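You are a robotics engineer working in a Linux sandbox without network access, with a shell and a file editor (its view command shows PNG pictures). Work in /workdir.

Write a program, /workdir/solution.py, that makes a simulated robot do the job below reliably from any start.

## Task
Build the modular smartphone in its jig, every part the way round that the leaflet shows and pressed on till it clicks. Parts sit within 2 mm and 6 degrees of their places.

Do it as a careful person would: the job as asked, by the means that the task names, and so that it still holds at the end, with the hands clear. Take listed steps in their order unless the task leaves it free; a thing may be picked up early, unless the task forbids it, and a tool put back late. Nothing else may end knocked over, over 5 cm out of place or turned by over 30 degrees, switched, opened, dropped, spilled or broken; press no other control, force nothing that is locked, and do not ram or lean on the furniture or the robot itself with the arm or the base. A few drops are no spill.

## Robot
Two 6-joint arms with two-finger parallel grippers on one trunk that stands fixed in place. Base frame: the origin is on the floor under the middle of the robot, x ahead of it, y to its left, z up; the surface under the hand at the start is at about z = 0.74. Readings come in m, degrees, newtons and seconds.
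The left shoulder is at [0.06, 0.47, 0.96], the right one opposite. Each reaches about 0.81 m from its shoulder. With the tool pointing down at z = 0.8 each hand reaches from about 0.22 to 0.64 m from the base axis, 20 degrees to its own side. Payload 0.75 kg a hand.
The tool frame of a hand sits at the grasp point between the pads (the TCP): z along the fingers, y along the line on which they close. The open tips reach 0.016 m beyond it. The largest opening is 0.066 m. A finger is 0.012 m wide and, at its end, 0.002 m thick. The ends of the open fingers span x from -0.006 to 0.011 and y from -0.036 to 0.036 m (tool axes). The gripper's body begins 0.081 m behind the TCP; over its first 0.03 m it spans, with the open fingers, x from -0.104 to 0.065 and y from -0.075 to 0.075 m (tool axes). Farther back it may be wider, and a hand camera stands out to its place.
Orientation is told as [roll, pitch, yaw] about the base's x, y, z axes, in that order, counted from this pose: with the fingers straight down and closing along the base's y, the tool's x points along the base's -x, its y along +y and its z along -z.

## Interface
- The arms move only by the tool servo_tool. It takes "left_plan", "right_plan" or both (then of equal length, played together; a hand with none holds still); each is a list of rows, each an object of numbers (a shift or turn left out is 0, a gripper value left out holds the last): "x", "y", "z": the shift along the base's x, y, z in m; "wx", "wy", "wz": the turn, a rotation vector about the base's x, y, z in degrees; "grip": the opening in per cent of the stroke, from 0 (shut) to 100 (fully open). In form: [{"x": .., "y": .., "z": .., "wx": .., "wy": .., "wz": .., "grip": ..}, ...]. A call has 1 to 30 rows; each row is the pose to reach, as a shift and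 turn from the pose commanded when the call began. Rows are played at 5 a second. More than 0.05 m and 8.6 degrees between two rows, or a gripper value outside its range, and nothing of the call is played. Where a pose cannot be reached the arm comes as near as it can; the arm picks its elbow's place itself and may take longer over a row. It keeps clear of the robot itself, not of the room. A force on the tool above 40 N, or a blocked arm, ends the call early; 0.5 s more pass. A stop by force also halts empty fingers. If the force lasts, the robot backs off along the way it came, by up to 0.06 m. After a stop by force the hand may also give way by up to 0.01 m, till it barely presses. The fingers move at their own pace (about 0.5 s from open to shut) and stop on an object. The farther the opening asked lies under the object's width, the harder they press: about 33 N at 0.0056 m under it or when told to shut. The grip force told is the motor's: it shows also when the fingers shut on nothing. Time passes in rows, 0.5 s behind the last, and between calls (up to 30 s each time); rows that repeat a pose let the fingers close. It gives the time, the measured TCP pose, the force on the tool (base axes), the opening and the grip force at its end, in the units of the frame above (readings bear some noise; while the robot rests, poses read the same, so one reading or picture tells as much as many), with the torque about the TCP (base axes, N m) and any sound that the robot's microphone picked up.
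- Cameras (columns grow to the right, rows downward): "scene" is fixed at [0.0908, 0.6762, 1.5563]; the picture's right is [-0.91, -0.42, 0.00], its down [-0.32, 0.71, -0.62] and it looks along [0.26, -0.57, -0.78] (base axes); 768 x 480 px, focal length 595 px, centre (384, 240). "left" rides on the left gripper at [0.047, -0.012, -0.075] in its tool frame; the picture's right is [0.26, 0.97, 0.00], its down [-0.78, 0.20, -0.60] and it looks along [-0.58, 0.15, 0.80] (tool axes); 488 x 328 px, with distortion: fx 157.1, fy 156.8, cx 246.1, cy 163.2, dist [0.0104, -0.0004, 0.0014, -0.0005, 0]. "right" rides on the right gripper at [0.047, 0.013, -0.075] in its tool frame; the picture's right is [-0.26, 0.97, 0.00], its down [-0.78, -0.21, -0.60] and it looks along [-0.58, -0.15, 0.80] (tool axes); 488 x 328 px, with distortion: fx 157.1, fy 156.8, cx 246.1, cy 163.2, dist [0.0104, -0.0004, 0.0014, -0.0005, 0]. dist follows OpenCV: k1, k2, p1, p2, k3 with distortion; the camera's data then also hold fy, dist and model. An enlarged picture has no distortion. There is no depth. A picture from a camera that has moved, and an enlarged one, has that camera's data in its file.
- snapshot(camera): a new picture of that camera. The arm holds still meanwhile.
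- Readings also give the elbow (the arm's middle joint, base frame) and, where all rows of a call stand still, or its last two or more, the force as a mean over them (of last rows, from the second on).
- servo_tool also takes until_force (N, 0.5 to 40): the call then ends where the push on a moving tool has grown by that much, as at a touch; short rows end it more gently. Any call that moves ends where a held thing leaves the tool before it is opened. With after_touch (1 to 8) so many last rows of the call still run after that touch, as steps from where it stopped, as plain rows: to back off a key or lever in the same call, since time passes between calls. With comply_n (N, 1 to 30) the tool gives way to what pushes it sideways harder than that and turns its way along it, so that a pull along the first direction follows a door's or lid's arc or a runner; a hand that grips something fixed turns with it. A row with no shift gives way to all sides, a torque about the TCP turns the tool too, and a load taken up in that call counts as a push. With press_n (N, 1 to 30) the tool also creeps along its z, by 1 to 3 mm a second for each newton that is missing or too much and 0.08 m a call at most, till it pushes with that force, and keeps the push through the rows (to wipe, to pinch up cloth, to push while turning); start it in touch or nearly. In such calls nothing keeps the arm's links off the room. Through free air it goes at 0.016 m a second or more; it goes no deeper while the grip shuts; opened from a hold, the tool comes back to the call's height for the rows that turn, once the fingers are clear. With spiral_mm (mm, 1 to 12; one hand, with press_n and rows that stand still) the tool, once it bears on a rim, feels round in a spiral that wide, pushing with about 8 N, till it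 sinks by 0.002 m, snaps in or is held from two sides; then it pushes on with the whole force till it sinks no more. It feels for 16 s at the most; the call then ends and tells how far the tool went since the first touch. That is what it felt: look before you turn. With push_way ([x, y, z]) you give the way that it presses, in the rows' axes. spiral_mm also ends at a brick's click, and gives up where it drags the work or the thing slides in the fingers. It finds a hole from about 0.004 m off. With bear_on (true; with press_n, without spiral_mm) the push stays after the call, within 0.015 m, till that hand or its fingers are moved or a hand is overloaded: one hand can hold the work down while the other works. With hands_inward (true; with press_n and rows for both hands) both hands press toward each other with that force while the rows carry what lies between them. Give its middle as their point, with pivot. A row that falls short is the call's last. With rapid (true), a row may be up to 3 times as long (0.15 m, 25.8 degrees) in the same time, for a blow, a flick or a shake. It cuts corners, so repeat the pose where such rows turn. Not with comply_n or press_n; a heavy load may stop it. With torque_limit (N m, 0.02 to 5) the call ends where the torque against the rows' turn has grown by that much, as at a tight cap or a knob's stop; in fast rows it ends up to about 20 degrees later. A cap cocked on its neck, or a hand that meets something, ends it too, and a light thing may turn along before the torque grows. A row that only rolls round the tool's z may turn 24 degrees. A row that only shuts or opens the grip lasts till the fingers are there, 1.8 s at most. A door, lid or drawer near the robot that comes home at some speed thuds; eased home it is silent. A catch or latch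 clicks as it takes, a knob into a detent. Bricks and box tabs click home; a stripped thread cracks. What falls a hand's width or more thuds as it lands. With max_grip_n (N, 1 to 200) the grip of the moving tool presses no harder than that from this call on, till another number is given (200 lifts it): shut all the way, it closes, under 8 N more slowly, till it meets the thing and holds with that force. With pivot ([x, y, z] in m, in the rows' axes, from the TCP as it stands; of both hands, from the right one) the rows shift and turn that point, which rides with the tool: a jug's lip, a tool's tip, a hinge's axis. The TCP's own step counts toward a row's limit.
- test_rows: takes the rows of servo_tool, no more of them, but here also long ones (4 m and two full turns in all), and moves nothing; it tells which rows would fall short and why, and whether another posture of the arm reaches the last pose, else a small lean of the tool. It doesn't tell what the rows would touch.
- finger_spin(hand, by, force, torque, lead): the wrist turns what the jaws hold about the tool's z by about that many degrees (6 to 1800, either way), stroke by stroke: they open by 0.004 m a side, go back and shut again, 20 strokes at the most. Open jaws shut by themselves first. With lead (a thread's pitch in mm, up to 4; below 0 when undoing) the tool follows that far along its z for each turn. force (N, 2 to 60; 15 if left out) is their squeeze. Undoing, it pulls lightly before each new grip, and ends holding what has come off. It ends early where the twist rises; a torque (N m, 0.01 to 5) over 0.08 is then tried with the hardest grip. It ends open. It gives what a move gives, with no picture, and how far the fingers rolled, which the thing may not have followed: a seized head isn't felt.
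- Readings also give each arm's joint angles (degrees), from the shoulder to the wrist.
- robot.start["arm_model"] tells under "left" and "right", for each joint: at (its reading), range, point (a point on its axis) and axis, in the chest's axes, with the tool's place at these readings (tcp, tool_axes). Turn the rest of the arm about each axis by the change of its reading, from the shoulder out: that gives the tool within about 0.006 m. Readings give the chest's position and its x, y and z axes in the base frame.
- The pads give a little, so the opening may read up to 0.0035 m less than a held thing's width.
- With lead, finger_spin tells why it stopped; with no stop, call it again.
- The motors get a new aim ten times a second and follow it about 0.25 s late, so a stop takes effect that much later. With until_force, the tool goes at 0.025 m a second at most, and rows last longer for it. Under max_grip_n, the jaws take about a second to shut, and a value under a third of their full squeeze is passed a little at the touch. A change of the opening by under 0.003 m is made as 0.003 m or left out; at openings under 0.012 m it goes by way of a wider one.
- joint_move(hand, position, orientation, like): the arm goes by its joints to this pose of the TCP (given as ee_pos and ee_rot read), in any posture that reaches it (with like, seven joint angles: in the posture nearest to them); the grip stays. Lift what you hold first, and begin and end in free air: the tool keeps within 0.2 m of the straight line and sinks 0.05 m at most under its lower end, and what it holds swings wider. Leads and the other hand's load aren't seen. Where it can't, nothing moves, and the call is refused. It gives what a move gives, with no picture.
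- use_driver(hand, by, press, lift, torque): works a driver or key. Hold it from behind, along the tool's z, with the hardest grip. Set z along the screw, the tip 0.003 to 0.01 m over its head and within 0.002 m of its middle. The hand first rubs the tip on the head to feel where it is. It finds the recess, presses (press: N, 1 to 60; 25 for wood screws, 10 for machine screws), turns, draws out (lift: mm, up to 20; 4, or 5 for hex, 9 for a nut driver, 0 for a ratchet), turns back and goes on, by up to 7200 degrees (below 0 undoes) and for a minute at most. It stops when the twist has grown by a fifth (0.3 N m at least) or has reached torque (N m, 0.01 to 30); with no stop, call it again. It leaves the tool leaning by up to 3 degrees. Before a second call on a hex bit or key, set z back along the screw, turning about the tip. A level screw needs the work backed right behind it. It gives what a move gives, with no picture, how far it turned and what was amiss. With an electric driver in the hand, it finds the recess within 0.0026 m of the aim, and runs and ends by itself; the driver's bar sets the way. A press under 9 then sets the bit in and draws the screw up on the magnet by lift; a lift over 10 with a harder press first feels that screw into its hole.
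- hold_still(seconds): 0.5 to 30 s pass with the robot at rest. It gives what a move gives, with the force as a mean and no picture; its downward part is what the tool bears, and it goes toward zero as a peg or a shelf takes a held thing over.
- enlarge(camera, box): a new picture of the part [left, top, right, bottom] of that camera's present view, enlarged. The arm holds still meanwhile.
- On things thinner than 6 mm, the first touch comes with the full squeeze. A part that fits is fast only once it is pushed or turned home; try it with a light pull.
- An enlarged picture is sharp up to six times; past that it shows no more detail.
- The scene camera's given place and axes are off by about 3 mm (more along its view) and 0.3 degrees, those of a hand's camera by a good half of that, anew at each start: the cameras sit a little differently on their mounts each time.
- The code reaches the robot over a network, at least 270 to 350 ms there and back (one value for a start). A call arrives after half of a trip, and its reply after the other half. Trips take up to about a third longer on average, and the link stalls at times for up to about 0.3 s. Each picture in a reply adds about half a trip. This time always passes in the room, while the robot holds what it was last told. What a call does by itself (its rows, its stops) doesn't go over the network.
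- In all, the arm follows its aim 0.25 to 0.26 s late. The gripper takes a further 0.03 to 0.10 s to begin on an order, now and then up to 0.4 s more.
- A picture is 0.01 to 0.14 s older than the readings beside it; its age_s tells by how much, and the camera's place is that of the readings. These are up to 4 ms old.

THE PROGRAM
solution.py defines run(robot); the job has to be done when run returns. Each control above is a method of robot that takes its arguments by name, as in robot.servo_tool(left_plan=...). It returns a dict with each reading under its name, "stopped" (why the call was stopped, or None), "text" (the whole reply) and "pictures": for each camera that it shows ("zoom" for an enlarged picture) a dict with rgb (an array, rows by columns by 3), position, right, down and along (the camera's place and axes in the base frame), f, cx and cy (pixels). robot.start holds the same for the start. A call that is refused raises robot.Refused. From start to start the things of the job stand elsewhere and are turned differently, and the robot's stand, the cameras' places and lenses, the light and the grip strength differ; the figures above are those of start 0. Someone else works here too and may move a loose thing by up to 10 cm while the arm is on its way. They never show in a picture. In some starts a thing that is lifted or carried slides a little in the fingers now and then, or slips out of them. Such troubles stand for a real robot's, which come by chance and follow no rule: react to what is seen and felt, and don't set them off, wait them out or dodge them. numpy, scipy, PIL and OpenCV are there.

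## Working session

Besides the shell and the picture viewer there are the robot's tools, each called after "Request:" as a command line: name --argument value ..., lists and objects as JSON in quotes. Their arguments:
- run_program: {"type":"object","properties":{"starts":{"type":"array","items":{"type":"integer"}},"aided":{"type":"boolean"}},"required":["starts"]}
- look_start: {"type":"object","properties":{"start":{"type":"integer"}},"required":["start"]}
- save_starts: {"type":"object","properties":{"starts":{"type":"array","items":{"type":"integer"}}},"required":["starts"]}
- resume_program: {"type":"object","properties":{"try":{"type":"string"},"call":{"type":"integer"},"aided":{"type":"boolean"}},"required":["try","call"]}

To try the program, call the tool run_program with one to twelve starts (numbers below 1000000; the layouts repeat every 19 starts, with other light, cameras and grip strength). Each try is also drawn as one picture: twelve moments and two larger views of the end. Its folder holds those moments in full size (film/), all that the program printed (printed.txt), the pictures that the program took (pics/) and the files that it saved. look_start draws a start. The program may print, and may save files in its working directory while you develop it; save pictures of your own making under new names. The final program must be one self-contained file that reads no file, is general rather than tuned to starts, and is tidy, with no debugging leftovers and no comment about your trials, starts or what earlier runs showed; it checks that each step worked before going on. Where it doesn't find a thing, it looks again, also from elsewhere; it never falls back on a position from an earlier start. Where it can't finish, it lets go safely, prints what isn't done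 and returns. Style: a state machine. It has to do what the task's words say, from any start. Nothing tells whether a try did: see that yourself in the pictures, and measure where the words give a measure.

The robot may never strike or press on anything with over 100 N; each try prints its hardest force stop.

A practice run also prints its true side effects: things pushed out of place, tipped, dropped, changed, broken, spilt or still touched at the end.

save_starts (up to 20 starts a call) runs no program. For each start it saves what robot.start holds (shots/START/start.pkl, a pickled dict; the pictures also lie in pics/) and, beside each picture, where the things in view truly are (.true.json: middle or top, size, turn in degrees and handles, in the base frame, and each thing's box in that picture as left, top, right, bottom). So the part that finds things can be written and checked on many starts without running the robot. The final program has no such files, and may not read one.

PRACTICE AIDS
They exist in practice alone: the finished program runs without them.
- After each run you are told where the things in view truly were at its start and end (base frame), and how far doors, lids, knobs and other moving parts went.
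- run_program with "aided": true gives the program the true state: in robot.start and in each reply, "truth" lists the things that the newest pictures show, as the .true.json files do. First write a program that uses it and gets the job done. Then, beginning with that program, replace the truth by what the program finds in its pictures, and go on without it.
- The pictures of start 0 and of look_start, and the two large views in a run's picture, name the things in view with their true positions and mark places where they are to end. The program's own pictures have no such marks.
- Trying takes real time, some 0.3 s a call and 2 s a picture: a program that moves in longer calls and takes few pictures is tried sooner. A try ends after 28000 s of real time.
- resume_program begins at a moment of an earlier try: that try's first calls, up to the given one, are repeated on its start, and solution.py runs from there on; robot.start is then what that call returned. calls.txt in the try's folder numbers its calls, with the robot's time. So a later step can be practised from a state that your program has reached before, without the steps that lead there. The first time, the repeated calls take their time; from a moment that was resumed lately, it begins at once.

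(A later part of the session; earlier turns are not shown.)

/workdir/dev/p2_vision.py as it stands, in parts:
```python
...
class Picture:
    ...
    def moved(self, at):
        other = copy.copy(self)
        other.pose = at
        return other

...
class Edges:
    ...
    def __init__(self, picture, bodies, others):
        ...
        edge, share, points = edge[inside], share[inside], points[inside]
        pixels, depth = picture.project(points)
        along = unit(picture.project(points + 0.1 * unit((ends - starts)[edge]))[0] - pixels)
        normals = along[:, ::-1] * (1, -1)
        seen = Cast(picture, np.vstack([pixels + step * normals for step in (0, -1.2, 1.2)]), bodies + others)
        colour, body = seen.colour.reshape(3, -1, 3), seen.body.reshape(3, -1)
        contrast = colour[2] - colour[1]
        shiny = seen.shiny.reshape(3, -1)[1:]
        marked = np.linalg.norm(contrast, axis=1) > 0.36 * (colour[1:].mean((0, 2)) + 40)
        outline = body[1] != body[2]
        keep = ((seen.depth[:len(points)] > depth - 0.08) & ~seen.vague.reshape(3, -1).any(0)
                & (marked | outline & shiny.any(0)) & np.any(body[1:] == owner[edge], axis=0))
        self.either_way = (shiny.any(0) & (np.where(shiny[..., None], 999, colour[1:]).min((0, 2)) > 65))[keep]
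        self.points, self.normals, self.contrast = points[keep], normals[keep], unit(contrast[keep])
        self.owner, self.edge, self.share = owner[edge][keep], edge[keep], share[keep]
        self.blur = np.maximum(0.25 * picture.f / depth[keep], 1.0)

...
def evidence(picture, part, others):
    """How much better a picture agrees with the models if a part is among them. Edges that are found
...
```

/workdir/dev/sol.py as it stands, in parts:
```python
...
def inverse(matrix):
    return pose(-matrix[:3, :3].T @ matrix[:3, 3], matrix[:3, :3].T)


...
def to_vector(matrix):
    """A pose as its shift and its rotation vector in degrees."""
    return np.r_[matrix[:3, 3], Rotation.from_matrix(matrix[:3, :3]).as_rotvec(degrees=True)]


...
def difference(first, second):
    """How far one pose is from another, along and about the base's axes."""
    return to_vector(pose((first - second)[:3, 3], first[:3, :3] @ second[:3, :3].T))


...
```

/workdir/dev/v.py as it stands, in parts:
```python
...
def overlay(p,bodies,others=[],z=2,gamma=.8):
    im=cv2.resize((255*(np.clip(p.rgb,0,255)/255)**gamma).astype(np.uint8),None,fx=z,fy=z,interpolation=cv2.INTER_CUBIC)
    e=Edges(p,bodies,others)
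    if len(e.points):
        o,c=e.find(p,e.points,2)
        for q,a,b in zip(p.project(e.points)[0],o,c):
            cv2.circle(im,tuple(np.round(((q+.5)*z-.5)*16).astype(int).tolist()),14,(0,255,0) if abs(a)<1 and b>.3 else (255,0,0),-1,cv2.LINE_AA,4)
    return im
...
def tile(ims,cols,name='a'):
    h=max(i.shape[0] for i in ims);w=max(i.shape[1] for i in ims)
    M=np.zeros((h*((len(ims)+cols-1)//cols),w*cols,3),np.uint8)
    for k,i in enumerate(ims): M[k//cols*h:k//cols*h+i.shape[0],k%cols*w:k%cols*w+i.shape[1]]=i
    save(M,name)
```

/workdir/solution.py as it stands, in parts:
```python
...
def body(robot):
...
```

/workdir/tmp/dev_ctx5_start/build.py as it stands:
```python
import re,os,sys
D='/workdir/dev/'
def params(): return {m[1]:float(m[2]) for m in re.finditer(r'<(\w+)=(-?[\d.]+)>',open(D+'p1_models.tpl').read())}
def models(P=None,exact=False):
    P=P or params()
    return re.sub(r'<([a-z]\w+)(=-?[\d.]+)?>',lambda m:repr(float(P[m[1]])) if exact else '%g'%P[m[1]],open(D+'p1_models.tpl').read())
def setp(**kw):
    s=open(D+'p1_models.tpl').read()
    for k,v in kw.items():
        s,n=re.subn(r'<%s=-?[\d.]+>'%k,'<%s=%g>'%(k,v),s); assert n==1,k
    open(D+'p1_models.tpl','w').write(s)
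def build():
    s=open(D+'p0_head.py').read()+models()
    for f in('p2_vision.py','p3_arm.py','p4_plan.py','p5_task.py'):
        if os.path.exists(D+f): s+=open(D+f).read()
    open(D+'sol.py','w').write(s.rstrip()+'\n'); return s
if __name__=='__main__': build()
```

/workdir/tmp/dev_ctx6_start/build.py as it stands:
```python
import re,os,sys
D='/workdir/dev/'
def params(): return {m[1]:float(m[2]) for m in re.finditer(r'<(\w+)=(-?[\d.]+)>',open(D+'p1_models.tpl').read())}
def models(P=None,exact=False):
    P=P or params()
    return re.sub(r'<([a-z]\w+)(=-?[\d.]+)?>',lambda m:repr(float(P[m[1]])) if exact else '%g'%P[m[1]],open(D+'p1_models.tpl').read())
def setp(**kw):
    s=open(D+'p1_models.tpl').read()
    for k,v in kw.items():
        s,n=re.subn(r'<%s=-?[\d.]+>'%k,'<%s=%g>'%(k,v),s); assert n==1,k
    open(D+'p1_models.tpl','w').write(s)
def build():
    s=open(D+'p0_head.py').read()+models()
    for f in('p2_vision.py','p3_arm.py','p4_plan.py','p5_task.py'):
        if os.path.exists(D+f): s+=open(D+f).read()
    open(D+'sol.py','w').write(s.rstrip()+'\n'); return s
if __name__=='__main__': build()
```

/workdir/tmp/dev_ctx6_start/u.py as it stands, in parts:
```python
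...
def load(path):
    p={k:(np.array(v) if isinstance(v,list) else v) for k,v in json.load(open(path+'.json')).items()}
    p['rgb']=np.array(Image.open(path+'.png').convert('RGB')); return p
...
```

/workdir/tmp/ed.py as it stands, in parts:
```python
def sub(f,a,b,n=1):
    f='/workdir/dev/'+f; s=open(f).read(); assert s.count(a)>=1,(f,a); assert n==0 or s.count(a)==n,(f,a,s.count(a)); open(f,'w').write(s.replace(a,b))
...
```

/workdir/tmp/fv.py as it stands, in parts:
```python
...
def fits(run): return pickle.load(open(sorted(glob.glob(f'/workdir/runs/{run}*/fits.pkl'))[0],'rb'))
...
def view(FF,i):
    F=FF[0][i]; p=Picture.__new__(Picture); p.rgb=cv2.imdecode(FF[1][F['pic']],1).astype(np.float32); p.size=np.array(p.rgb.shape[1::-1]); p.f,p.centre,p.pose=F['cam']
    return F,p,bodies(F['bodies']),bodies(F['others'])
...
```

```bash
cd /workdir; cat dev/dbg.py dev/mk.sh tmp/dd.py tmp/fz4.py tmp/ed.py; ls runs | tail -30; du -sh runs; df -h . | tail -1
```

```text
"""development harness: logs calls, fits and states"""
import sys; sys.path.insert(0,'/workdir/dev')
import numpy as np, pickle, os, time, cv2, traceback, functools
np.set_printoptions(precision=2,suppress=True,linewidth=200)
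class Logged:
    def __init__(s,robot): s._r=robot; s.start=robot.start; s.Refused=robot.Refused; s.log=[]; s.n=0; s.last=robot.start; s.truth=None
    def __getattr__(s,name):
        f=getattr(s._r,name)
        def call(**k):
            s.n+=1; r=f(**k)
            s.log.append((s.n,name,k,{a:b for a,b in r.items() if a not in('pictures',)}))
            if 'time' in r: s.last=r
            if r.get('truth'): s.truth=r['truth']
            extra=[l for l in r['text'].split('\n') if l.startswith(('heard','stopped','Stopped')) or 'out of reach' in l]
            if extra or r.get('stopped'): say('   !!',s.n,r.get('stopped'),extra)
            return r
        return call
import io
STATES={}
class P(pickle.Pickler):
    def persistent_id(s,o):
        if isinstance(o,Logged): return ('robot',0)
        if isinstance(o,np.ndarray) and o.ndim==3 and o.size>1e5: return ('rgb',0)
        if isinstance(o,list):
            import sol
            for k,v in sol.SHAPES.items():
                if v is o: return ('shape',k)
def dumps(o):
    f=io.BytesIO(); P(f).dump(o); return f.getvalue()
def loads(b,robot):
    import sol
    class U(pickle.Unpickler):
        def persistent_load(s,k): return robot if k[0]=='robot' else sol.SHAPES[k[1]] if k[0]=='shape' else None
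    return U(io.BytesIO(b)).load()
def resume(robot,run,n,name):
    import glob
    A=loads(pickle.load(open(sorted(glob.glob(f'/workdir/runs/{run}*/states.pkl'))[0],'rb'))[n,name],robot); robot.n=n
    for o,d in [(A,dict(presses=0))]+[(a,dict(pops=[],keep_off=20.,squeezing=False)) for a in A.bench.arms]:
        for k,v in d.items(): o.__dict__.setdefault(k,v)
    A.survey=getattr(A,name); return A
FITS=[]; PICS=[]; LOG=sys.stdout
def say(*a): print(*a,file=LOG,flush=True)
def patch(sol,robot):
    init=sol.Fit.__init__
    def new(self,picture,bodies,others,frame,doubt,reaches,start=np.eye(4)):
        init(self,picture,bodies,others,frame,doubt,reaches,start)
        if not PICS or PICS[-1][0] is not picture.rgb:
            if PICS: PICS[-1][0]=None
            PICS.append([picture.rgb,cv2.imencode('.png',picture.rgb.astype(np.uint8))[1]])
        lite=lambda B:[(x.name,x.pose,x.solids is sol.FINGERS[1]) for x in B]
        FITS.append(dict(n=robot.n,pic=len(PICS)-1,cam=(picture.f,picture.centre,picture.pose),bodies=lite(bodies),others=lite(others),frame=frame,doubt=doubt,reaches=reaches,start=start,motion=self.motion,score=self.score,found=self.found))
        say('      fit#%d @%d'%(len(FITS)-1,robot.n),bodies[0].name,'%.2f'%self.score,sol.to_vector(sol.inverse(frame)@self.motion@frame))
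    sol.Fit.__init__=new
    def wrap(cls,name,after):
        f=getattr(cls,name)
        @functools.wraps(f)
        def g(self,*a,**k):
            n=robot.n
            try: return f(self,*a,**k)
            finally: after(self,name,robot.n-n,*a)
        setattr(cls,name,g)
    def moved(arm,name,calls,*a):
        tips=[x for x in a if isinstance(x,np.ndarray) and x.shape==(4,4)]
        say('    %s %s @%d (%d)'%(arm.side[0].upper(),name,robot.n,calls),arm.miss(tips[-1]) if tips else arm.tip[:3,3],'Fz %.1f open %.1f'%(arm.force[2],arm.opening),'r %.0f'%np.hypot(*(arm.tip[:3,3]-arm.shoulder)[:2]))
    for n in('travel','settle','land','press','grip','ease_off'): wrap(sol.Arm,n,moved)
    def state(name):
        f=getattr(sol.Assembly,name)
        @functools.wraps(f)
        def g(self):
            say('== %s %s @%d t=%.0f'%(name,self.to_do[:1],robot.n,robot.last['time']))
            self.__dict__.pop('survey',None)
            if name in('plan','set_down','press','find','recover'): STATES[robot.n,name]=dumps(self)
            try: r=f(self)
            except sol.Trouble as t: say('   TROUBLE',t); raise
            if name=='plan' and r==self.pick: say('   route',self.arm.side,'tilt %.0f'%(180-sol.tilt_of(self.route.grip)),'width',self.route.width,'+',self.route.spare,'cost %.1f'%self.route.cost,'seat' if self.route.last else self.route.goal[:3,3],'from',self.part.pose[:3,3],'yaw %.0f tilt %.0f'%(sol.yaw_of(self.part.pose),sol.tilt_of(self.part.pose)))
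            if name=='inspect' and self.to_do[0] in self.bench.things: say('   in seat',sol.to_vector(sol.inverse(self.bench.seat(self.to_do[0]))@self.part.pose))
            return r
        setattr(sol.Assembly,name,g)
    for n,f in list(vars(sol.Assembly).items()):
        if callable(f) and f.__code__.co_argcount==1 and not n.startswith('_') and n not in('run',): state(n)
def harness(robot,sol,body):
    global LOG
    LOG=open('log.txt','w')
    r=Logged(robot); patch(sol,r)
    try: body(r)
    finally:
        LOG.flush(); pickle.dump(STATES,open('states.pkl','wb'))
        pickle.dump((robot.start,r.log),open('log.pkl','wb')); pickle.dump((FITS,[p[1] for p in PICS]),open('fits.pkl','wb'))
#!/bin/bash
# mk.sh [run call state]: builds sol.py and a logging solution.py
cd /workdir; python dev/build.py
if [ -n "$1" ]; then B="dbg.resume(robot,'$1',$2,'$3').run()"; else B="Assembly(robot).run()"; fi
cat > solution.py <<EOT
import sys; sys.path.insert(0,'/workdir/dev')
import dbg, sol
from sol import *
def run(robot): dbg.harness(robot,sol,body)
def body(robot): $B
EOT
import sys; sys.path.insert(0,'/workdir/dev')
from v import *
import sol
def dec(e):
    p=Picture.__new__(Picture); p.rgb=cv2.imdecode(e['png'],1).astype(np.float32); p.size=np.array(p.rgb.shape[1::-1]); p.f,p.centre,p.pose=e['f'],e['centre'],e['pose']; return p
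def cases():
    out=[]
    for s in (3,14,12,27):
        for d in pickle.load(open(f'/workdir/runs/030_start{s}/data.pkl','rb')): d['start']=s; out.append(d)
    return out
ALL=[]
def photo(d,points):
    """emulates an enlargement from the tiles"""
    f,c,T=d['view']; v=dec(d['over']); over=copy.copy(v); v.f,v.centre,v.size=f,c,np.array([488,328])
    px=np.clip(v.project(points)[0],0,v.size); low,high=px.min(0),px.max(0)
    size=v.size*np.clip(np.max((high-low)/v.size),1/6,.99); corner=np.clip((low+high-size)/2,.1,v.size-size-.1); z=488/size[0]
    p=copy.copy(v); p.f=f*z; p.centre=(c+.5-corner)*z-.5; p.size=np.array([488,327])
    uv=np.dstack(np.meshgrid(np.arange(488),np.arange(327))).astype(np.float32); n=(uv-p.centre)/p.f
    rgb=over.colours(n*over.f+over.centre)
    if '_t' not in d:
        for o in ALL: o.pop('_t',None)
        ALL.append(d); d['_t']=[dec(t) for t in d['tiles']]
        for t in d['_t']:
            g=np.dstack(np.meshgrid(np.arange(4,484,4),np.arange(4,323,4))).astype(np.float32); q=(g-t.centre)/t.f*over.f+over.centre
            ok=np.all((q>1)&(q<over.size-2),-1)
            if ok.sum()>200: t.rgb=t.rgb*np.median((over.colours(q)[ok]+1)/(t.colours(g)[ok]+1),axis=0).astype(np.float32)
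    for t in d['_t']:
        q=n*t.f+t.centre; ok=np.all((q>1)&(q<t.size-2),-1)
        if ok.any():
            s=copy.copy(t)
            if z<5: s.rgb=cv2.GaussianBlur(t.rgb,(0,0),.8*np.sqrt((6/z)**2-1))
            rgb[ok]=s.colours(q)[ok]
    p.rgb=rgb; return p
if __name__=='__main__':
    ims=[]
    for i,d in enumerate(cases()):
        if i%2==int(sys.argv[1]): 
            c=1e3*np.array(d['truth']['centre']); p=photo(d,square(c,np.hypot(*SIZES[d['name']][:2])/2+6))
            im=cv2.resize((255*(np.clip(p.rgb,0,255)/255)**.8).astype(np.uint8),None,fx=.53,fy=.53,interpolation=cv2.INTER_AREA)
            cv2.putText(im,'%d %s %s'%(i,d['name'],d['truth'].get('tilt')),(3,14),0,.45,(255,0,255),1); ims.append(im)
    tile(ims,6)
from dd import *
C=cases(); OUT={}
for i in (range(int(sys.argv[1]),len(C),2) if len(sys.argv)==2 else map(int,sys.argv[2:])):
    d=C[i]; name=d['name']; c=1e3*np.array(d['truth']['centre']); t0=time.time()
    if c[2]>790 or i in(0,10): continue
    others=[Body(n,T) for n,T in d['things'].items()]; hand=fingers(d['tool'],66); half=np.linalg.norm(SIZES[name])/2
    res=[]
    for place in odd_places(dec(d['over']),name,hand+others,d['point'],70,5):
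        p=photo(d,square(place,half*1.4+6)); res+=[(e,0,q.pose,place,np.linalg.norm((q.middle-c)[:2])<14) for e,q in sightings(p,name,place,hand,others)]
    OUT[i]=res; tr=[r for r in res if r[4]]; fa=[r for r in res if not r[4]]; b=max(tr,key=lambda r:r[0],default=None)
    print(i,name[:8],d['truth'].get('tilt'),'-> %.0f e %.2f'%(tilt_of(b[2]),b[0]) if b else None,'other %.2f'%max([r[0] for r in tr if abs(tilt_of(r[2])-tilt_of(b[2]))>45],default=-9),'false %.2f'%max([r[0] for r in fa],default=-9),'%.0fs'%(time.time()-t0),flush=True)
    pickle.dump(OUT,open(f'fz4_{sys.argv[1]}.pkl','wb'))
def sub(f,a,b,n=1):
    f='/workdir/dev/'+f; s=open(f).read(); assert s.count(a)>=1,(f,a); assert n==0 or s.count(a)==n,(f,a,s.count(a)); open(f,'w').write(s.replace(a,b))
def between(f,a,b,new):
    f='/workdir/dev/'+f; s=open(f).read(); i=s.index(a); j=s.index(b,i); open(f,'w').write(s[:i]+new+s[j:])
A,P,T,V='p3_arm.py','p4_plan.py','p5_task.py','p2_vision.py'
020_start1
020_start10
020_start18
020_start3
021_start13
021_start17
021_start3
021_start6
022_start3
023_start3
024_start3
025_start12
025_start14
025_start18
025_start8
026_start18
027_start8
028_start8
029_start21
029_start25
029_start26
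029_start27
029_start33
029_start34
029_start36
029_start37
030_start12
030_start14
030_start27
030_start3
2.6G	runs
/dev/vda        252G  4.3G   77G   6% /
```

```bash
cd /workdir; cp -r dev tmp/dev_ctx7_start; cat tmp/fv.py dev/v.py | head -70; python dev/build.py; cp dev/sol.py tmp/sol7.py
```

```text
# usage: fv.py run cols zoom fitnumbers...   (run = glob prefix, e.g. 021 or 021_start3); 'r' suffix = raw picture
import sys; sys.path.insert(0,'/workdir/dev')
from v import *
def fits(run): return pickle.load(open(sorted(glob.glob(f'/workdir/runs/{run}*/fits.pkl'))[0],'rb'))
def bodies(l): return [ROBOT if n=="robot" else Body(n,T,FINGERS[1 if f else -1] if n=="finger" else None) for n,T,f in l]
def view(FF,i):
    F=FF[0][i]; p=Picture.__new__(Picture); p.rgb=cv2.imdecode(FF[1][F['pic']],1).astype(np.float32); p.size=np.array(p.rgb.shape[1::-1]); p.f,p.centre,p.pose=F['cam']
    return F,p,bodies(F['bodies']),bodies(F['others'])
if __name__=='__main__':
    FF=fits(sys.argv[1]); ims=[]
    for i in sys.argv[4:]:
        F,p,b,o=view(FF,int(i.rstrip('r'))); z=float(sys.argv[3])*488/p.size[0]
        im=overlay(p,[x.moved(F['motion']@x.pose) for x in b],o,z=z) if i[-1]!='r' else cv2.resize((255*(p.rgb/255)**.7).astype(np.uint8),None,fx=z,fy=z,interpolation=cv2.INTER_CUBIC)
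        cv2.putText(im,'%s @%d %.2f'%(i,F['n'],F['score']),(4,16),0,.55,(255,0,255),2); ims.append(im)
    tile(ims,int(sys.argv[2]))
import sys; sys.path.insert(0,'/workdir/dev')
import build; build.build()
from sol import *
import pickle,glob,json,time
from u import load,save
np.set_printoptions(precision=2,suppress=True,linewidth=200)
TN={'slim black battery':'battery','green logic board':'logic board','blue socket board':'socket board','large silver camera':'silver camera','gold camera':'gold camera','small red camera':'red camera','grey earpiece':'earpiece','black speaker box':'speaker','white card reader':'card reader','purple headphone module':'headphone module','copper vibration module':'vibration module','chip shield':'chip shield','amber flex strip':'flex strip','orange back shell':'back shell','black lens bezel':'lens bezel','smartphone frame':'jig'}
def truth(things):
    return {TN[t['name']]:flat(t['centre'][0]*1e3,t['centre'][1]*1e3,t['foot_top_z'][0]*1e3+(FLOOR_HEIGHT-14 if 'frame' in t['name'] else 0),t['yaw']) for t in things if t['name'] in TN}
def readpose(r,h): return pose(1e3*np.array(r[h+'_ee_pos']),Rotation.from_euler('xyz',r[h+'_ee_rot'],degrees=True).as_matrix()@np.diag([-1.,1,-1]))
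def overlay(p,bodies,others=[],z=2,gamma=.8):
    im=cv2.resize((255*(np.clip(p.rgb,0,255)/255)**gamma).astype(np.uint8),None,fx=z,fy=z,interpolation=cv2.INTER_CUBIC)
    e=Edges(p,bodies,others)
    if len(e.points):
        o,c=e.find(p,e.points,2)
        for q,a,b in zip(p.project(e.points)[0],o,c):
            cv2.circle(im,tuple(np.round(((q+.5)*z-.5)*16).astype(int).tolist()),14,(0,255,0) if abs(a)<1 and b>.3 else (255,0,0),-1,cv2.LINE_AA,4)
    return im
def render(p,bodies):
    W,H=p.size; uv=np.dstack(np.meshgrid(np.arange(W),np.arange(H))).reshape(-1,2).astype(float)
    return Cast(p,uv,bodies).colour.reshape(H,W,3)
def tile(ims,cols,name='a'):
    h=max(i.shape[0] for i in ims);w=max(i.shape[1] for i in ims)
    M=np.zeros((h*((len(ims)+cols-1)//cols),w*cols,3),np.uint8)
    for k,i in enumerate(ims): M[k//cols*h:k//cols*h+i.shape[0],k%cols*w:k%cols*w+i.shape[1]]=i
    save(M,name)
```

```bash
cd /workdir/tmp; cat > rg.py <<'E'
from fv import *
import collections
R=collections.defaultdict(list)
for run in sys.argv[1:]:
    FF=fits(run)
    for i,F in enumerate(FF[0]):
        if tuple(F['reaches'])!=(4,3,2): continue
        name=F['bodies'][0][0]
        if name not in SEATS: continue
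        F,p,b,o=view(FF,i)
        kind={IN_THE_FINGERS:'hold',ON_ITS_POST:'post',LYING_LEVEL:'level',LYING_ANYHOW:'any'}.get(tuple(F['doubt']),'?')
        if kind=='any': continue
        f=Fit(p,b,o,F['frame'],F['doubt'],F['reaches'])
        part=b[0].moved(f.motion@b[0].pose)
        e=evidence(p,part,o) if kind!='hold' else 0
        R[name,kind].append((F['score'],f.score,np.abs(difference(f.motion@b[0].pose,F['motion']@b[0].pose))[:3].max(),e,run,i))
pickle.dump(dict(R),open('rg_%s.pkl'%sys.argv[1],'wb'))
E
(python rg.py 029_start25 029_start26 029_start33 > rg0.txt 2>&1 &) ; time python rg.py 029_start36 029_start37 029_start34; sleep 20; cat rg0.txt; python - <<'E'
import pickle,numpy as np,collections
R=collections.defaultdict(list)
for f in('rg_029_start25.pkl','rg_029_start36.pkl'):
    for k,v in pickle.load(open(f,'rb')).items(): R[k]+=v
for k in sorted(R):
    a=np.array([r[:4] for r in R[k]]); g=a[a[:,0]>.6]
    if len(g): print(k,len(a),'old %.2f new %.2f'%tuple(np.median(g[:,:2],0)),'min new %.2f'%g[:,1].min(),'shift max %.2f'%g[:,2].max(),'' if k[1]=='hold' else 'ev min %.2f med %.2f'%(g[:,3].min(),np.median(g[:,3])))
E
```

```text
Traceback (most recent call last):
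  File "/workdir/tmp/rg.py", line 1, in <module>
    from fv import *
  File "/workdir/tmp/fv.py", line 3, in <module>
    from v import *
  File "/workdir/dev/v.py", line 6, in <module>
    np.set_printoptions(precision=2,suppress=True,linewidth=200)
    ^^
NameError: name 'np' is not defined

real	0m0.416s
user	0m0.245s
sys	0m0.050s
Traceback (most recent call last):
  File "<stdin>", line 4, in <module>
FileNotFoundError: [Errno 2] No such file or directory: 'rg_029_start25.pkl'
```

```bash
cd /workdir/tmp; cat ../dev/build.py; cat > rgs.py <<'E'
import pickle,numpy as np,collections
R=collections.defaultdict(list)
for f in('rg_029_start25.pkl','rg_029_start36.pkl'):
    for k,v in pickle.load(open(f,'rb')).items(): R[k]+=v
for k in sorted(R):
    a=np.array([r[:4] for r in R[k]]); g=a[a[:,0]>.6]
    if len(g): print(k,len(a),'old %.2f new %.2f'%tuple(np.median(g[:,:2],0)),'min new %.2f'%g[:,1].min(),'shift max %.2f'%g[:,2].max(),'' if k[1]=='hold' else 'ev min %.2f med %.2f'%(g[:,3].min(),np.median(g[:,3])))
E
python rg.py 029_start25 029_start26 029_start33 > rg0.txt 2>&1 & sleep 3; time python rg.py 029_start36 029_start37 029_start34; wait; cat rg0.txt; python rgs.py
```

```text
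import re,os,sys
D='/workdir/dev/'
def params(): return {m[1]:float(m[2]) for m in re.finditer(r'<(\w+)=(-?[\d.]+)>',open(D+'p1_models.tpl').read())}
def models(P=None,exact=False):
    P=P or params()
    return re.sub(r'<([a-z]\w+)(=-?[\d.]+)?>',lambda m:repr(float(P[m[1]])) if exact else '%g'%P[m[1]],open(D+'p1_models.tpl').read())
def setp(**kw):
    s=open(D+'p1_models.tpl').read()
    for k,v in kw.items():
        s,n=re.subn(r'<%s=-?[\d.]+>'%k,'<%s=%g>'%(k,v),s); assert n==1,k
    open(D+'p1_models.tpl','w').write(s)
def build():
    s=open(D+'p0_head.py').read()+models()
    for f in('p2_vision.py','p3_arm.py','p4_plan.py','p5_task.py'):
        if os.path.exists(D+f): s+=open(D+f).read()
    open(D+'sol.py','w').write(s.rstrip()+'\n'); return s
if __name__=='__main__': build()
('back shell', 'hold') 30 old 0.93 new 0.93 min new 0.61 shift max 0.00 
('back shell', 'level') 18 old 0.94 new 0.94 min new 0.80 shift max 0.00 ev min 0.92 med 1.57
('battery', 'hold') 49 old 0.93 new 0.93 min new 0.73 shift max 0.00 
('battery', 'level') 42 old 0.93 new 0.93 min new 0.62 shift max 0.00 ev min 0.76 med 1.76
('card reader', 'hold') 20 old 0.91 new 0.91 min new 0.64 shift max 0.00 
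('card reader', 'level') 5 old 1.00 new 1.00 min new 0.97 shift max 0.00 ev min 0.49 med 0.76
('card reader', 'post') 10 old 1.00 new 1.00 min new 0.99 shift max 0.00 ev min 0.32 med 0.48
('chip shield', 'hold') 22 old 0.97 new 0.93 min new 0.72 shift max 0.69 
('chip shield', 'level') 25 old 0.82 new 0.86 min new 0.34 shift max 2.20 ev min -0.81 med 0.37
('chip shield', 'post') 12 old 0.74 new 0.74 min new 0.58 shift max 0.26 ev min 0.87 med 1.22
('earpiece', 'hold') 39 old 0.85 new 0.85 min new 0.62 shift max 0.00 
('earpiece', 'level') 11 old 0.82 new 0.82 min new 0.71 shift max 0.00 ev min 1.15 med 1.63
('earpiece', 'post') 12 old 0.94 new 0.94 min new 0.89 shift max 0.00 ev min 2.63 med 3.36
('flex strip', 'hold') 29 old 0.81 new 0.82 min new 0.65 shift max 0.09 
('flex strip', 'level') 12 old 0.77 new 0.77 min new 0.61 shift max 0.00 ev min 0.88 med 1.60
('flex strip', 'post') 10 old 0.75 new 0.74 min new 0.67 shift max 0.06 ev min 0.68 med 1.14
('gold camera', 'hold') 24 old 0.96 new 0.96 min new 0.86 shift max 0.00 
('gold camera', 'level') 6 old 0.93 new 0.93 min new 0.88 shift max 0.00 ev min 1.21 med 1.49
('gold camera', 'post') 12 old 0.84 new 0.84 min new 0.79 shift max 0.00 ev min 2.19 med 2.37
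('headphone module', 'hold') 24 old 0.90 new 0.90 min new 0.69 shift max 0.00 
('headphone module', 'level') 7 old 0.86 new 0.86 min new 0.77 shift max 0.00 ev min 0.51 med 1.08
('headphone module', 'post') 10 old 0.83 new 0.83 min new 0.79 shift max 0.00 ev min 1.57 med 1.89
('lens bezel', 'hold') 20 old 0.84 new 0.84 min new 0.77 shift max 0.00 
('lens bezel', 'level') 5 old 0.95 new 0.95 min new 0.89 shift max 0.00 ev min 1.13 med 1.21
('lens bezel', 'post') 10 old 0.93 new 0.93 min new 0.85 shift max 0.00 ev min 2.05 med 2.32
('logic board', 'hold') 28 old 0.84 new 0.84 min new 0.81 shift max 0.00 
('logic board', 'level') 9 old 0.86 new 0.86 min new 0.77 shift max 0.00 ev min 1.94 med 2.05
('logic board', 'post') 12 old 0.86 new 0.86 min new 0.81 shift max 0.00 ev min 3.28 med 3.57
('red camera', 'hold') 41 old 0.94 new 0.94 min new 0.64 shift max 0.00 
('red camera', 'level') 18 old 0.92 new 0.92 min new 0.84 shift max 0.00 ev min 1.07 med 2.73
('red camera', 'post') 12 old 0.91 new 0.91 min new 0.71 shift max 0.00 ev min 1.58 med 2.55
('silver camera', 'hold') 40 old 0.96 new 0.92 min new 0.78 shift max 0.28 
('silver camera', 'level') 18 old 0.93 new 0.84 min new 0.77 shift max 0.43 ev min 1.22 med 2.61
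('silver camera', 'post') 12 old 0.86 new 0.81 min new 0.74 shift max 0.04 ev min 1.81 med 2.06
('socket board', 'hold') 20 old 0.87 new 0.87 min new 0.66 shift max 0.08 
('socket board', 'level') 5 old 0.90 new 0.90 min new 0.87 shift max 0.00 ev min 1.52 med 1.61
('socket board', 'post') 10 old 0.86 new 0.86 min new 0.85 shift max 0.01 ev min 2.12 med 2.77
('speaker', 'hold') 25 old 0.85 new 0.85 min new 0.69 shift max 0.00 
('speaker', 'level') 8 old 0.84 new 0.84 min new 0.63 shift max 0.00 ev min 0.65 med 1.10
('speaker', 'post') 10 old 0.75 new 0.75 min new 0.73 shift max 0.00 ev min 0.82 med 1.41
('vibration module', 'hold') 21 old 0.91 new 0.91 min new 0.63 shift max 0.00 
('vibration module', 'level') 5 old 0.85 new 0.85 min new 0.73 shift max 0.00 ev min 0.64 med 0.88
('vibration module', 'post') 10 old 0.72 new 0.72 min new 0.65 shift max 0.00 ev min 1.12 med 1.47
real	0m32.889s
user	1m8.444s
sys	0m0.991s
```

```bash
cd /workdir/tmp; python - <<'E'
from ed import *
sub(V,'''        marked = np.linalg.norm(contrast, axis=1) > 0.36 * (colour[1:].mean((0, 2)) + 40)
        outline = body[1] != body[2]
''','''        outline = body[1] != body[2]
        marked = np.linalg.norm(contrast, axis=1) > np.where(outline, 0.24, 0.36) * (colour[1:].mean((0, 2)) + 40)
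''')
E
python rgs.py > rgA.txt; python rg.py 029_start25 029_start26 029_start33 > rg0.txt 2>&1 & sleep 3; python rg.py 029_start36 029_start37 029_start34; wait; cat rg0.txt; python rgs.py > rgB.txt; diff rgA.txt rgB.txt | grep '>'
```

```text
> ('battery', 'hold') 49 old 0.93 new 0.93 min new 0.73 shift max 0.01 
> ('card reader', 'hold') 20 old 0.91 new 0.87 min new 0.45 shift max 0.25 
> ('card reader', 'post') 10 old 1.00 new 0.97 min new 0.84 shift max 0.23 ev min 1.03 med 1.44
> ('red camera', 'hold') 41 old 0.94 new 0.94 min new 0.64 shift max 0.04 
> ('speaker', 'hold') 25 old 0.85 new 0.87 min new 0.69 shift max 0.46 
```

```bash
cd /workdir/tmp; python - <<'E'
import pickle,numpy as np,collections
R=collections.defaultdict(list)
for f in('rg_029_start25.pkl','rg_029_start36.pkl'):
    for k,v in pickle.load(open(f,'rb')).items(): R[k]+=v
for k in (('card reader','hold'),):
    print(k,' '.join('%.2f>%.2f'%r[:2] for r in R[k]))
for r in R['chip shield','level']: print('%.2f %.2f %.1f e %.2f %s %d'%r)
E
```

```text
('card reader', 'hold') 0.86>0.63 0.96>0.96 0.99>0.99 1.00>1.00 0.84>0.71 0.72>0.72 0.73>0.73 0.74>0.74 0.95>0.74 0.99>0.99 0.99>0.99 1.00>1.00 0.64>0.45 0.81>0.79 0.91>0.91 1.00>1.00 0.74>0.45 0.84>0.84 0.92>0.92 1.00>1.00
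0.99 0.86 0.9 e 0.57 029_start25 397
0.83 0.86 2.2 e 0.37 029_start26 305
0.97 0.98 0.8 e 0.48 029_start33 377
0.82 0.96 0.7 e 0.65 029_start36 516
0.98 0.87 0.9 e 0.45 029_start37 280
0.42 0.48 0.6 e -0.56 029_start34 643
0.26 0.29 0.4 e -1.08 029_start34 713
0.60 0.34 0.9 e -0.81 029_start34 721
0.49 0.52 0.9 e -0.71 029_start34 729
0.47 0.43 1.1 e -0.74 029_start34 734
0.43 0.65 1.0 e -0.54 029_start34 783
0.58 0.49 0.2 e -0.69 029_start34 789
0.33 0.46 0.6 e -0.83 029_start34 813
0.66 0.64 0.6 e -0.59 029_start34 819
0.38 0.59 0.7 e -0.57 029_start34 869
0.47 0.53 1.3 e -0.47 029_start34 874
0.51 0.64 0.8 e -0.44 029_start34 923
0.60 0.39 0.7 e -0.48 029_start34 929
0.36 0.40 0.4 e -1.01 029_start34 954
0.51 0.38 1.0 e -0.66 029_start34 960
0.31 0.39 0.5 e -0.94 029_start34 1010
0.53 0.42 0.3 e -0.68 029_start34 1015
0.45 0.50 0.7 e -0.50 029_start34 1064
0.53 0.49 0.3 e -0.72 029_start34 1072
0.65 0.51 0.2 e -0.66 029_start34 1078
```

```bash
cd /workdir/tmp; cat > s1.py <<'E'
from fv import *
ims=[]
for run,i in (('029_start25',397),('029_start26',305),('029_start33',377)):
    FF=fits(run); F,p,b,o=view(FF,i); f=Fit(p,b,o,F['frame'],F['doubt'],F['reaches'])
    print(to_vector(inverse(b[0].pose)@F['motion']@b[0].pose),to_vector(inverse(b[0].pose)@f.motion@b[0].pose))
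    for m in (F['motion'],f.motion): ims.append(overlay(p,[x.moved(m@x.pose) for x in b],o,z=1.2))
tile(ims,2)
E
python s1.py
```

```text
[-0.17  0.09 -0.69 -0.66  0.25  0.34] [-0.17 -0.16  0.16  0.2   0.13  0.32]
[-0.28  0.28 -1.68 -1.1  -0.   -0.07] [-0.32 -0.86  0.52  0.31  0.1  -0.  ]
[ 0.17  0.13 -0.36  0.01 -0.02  0.16] [-0.03  0.13  0.47 -0.05 -0.54 -0.03]
```

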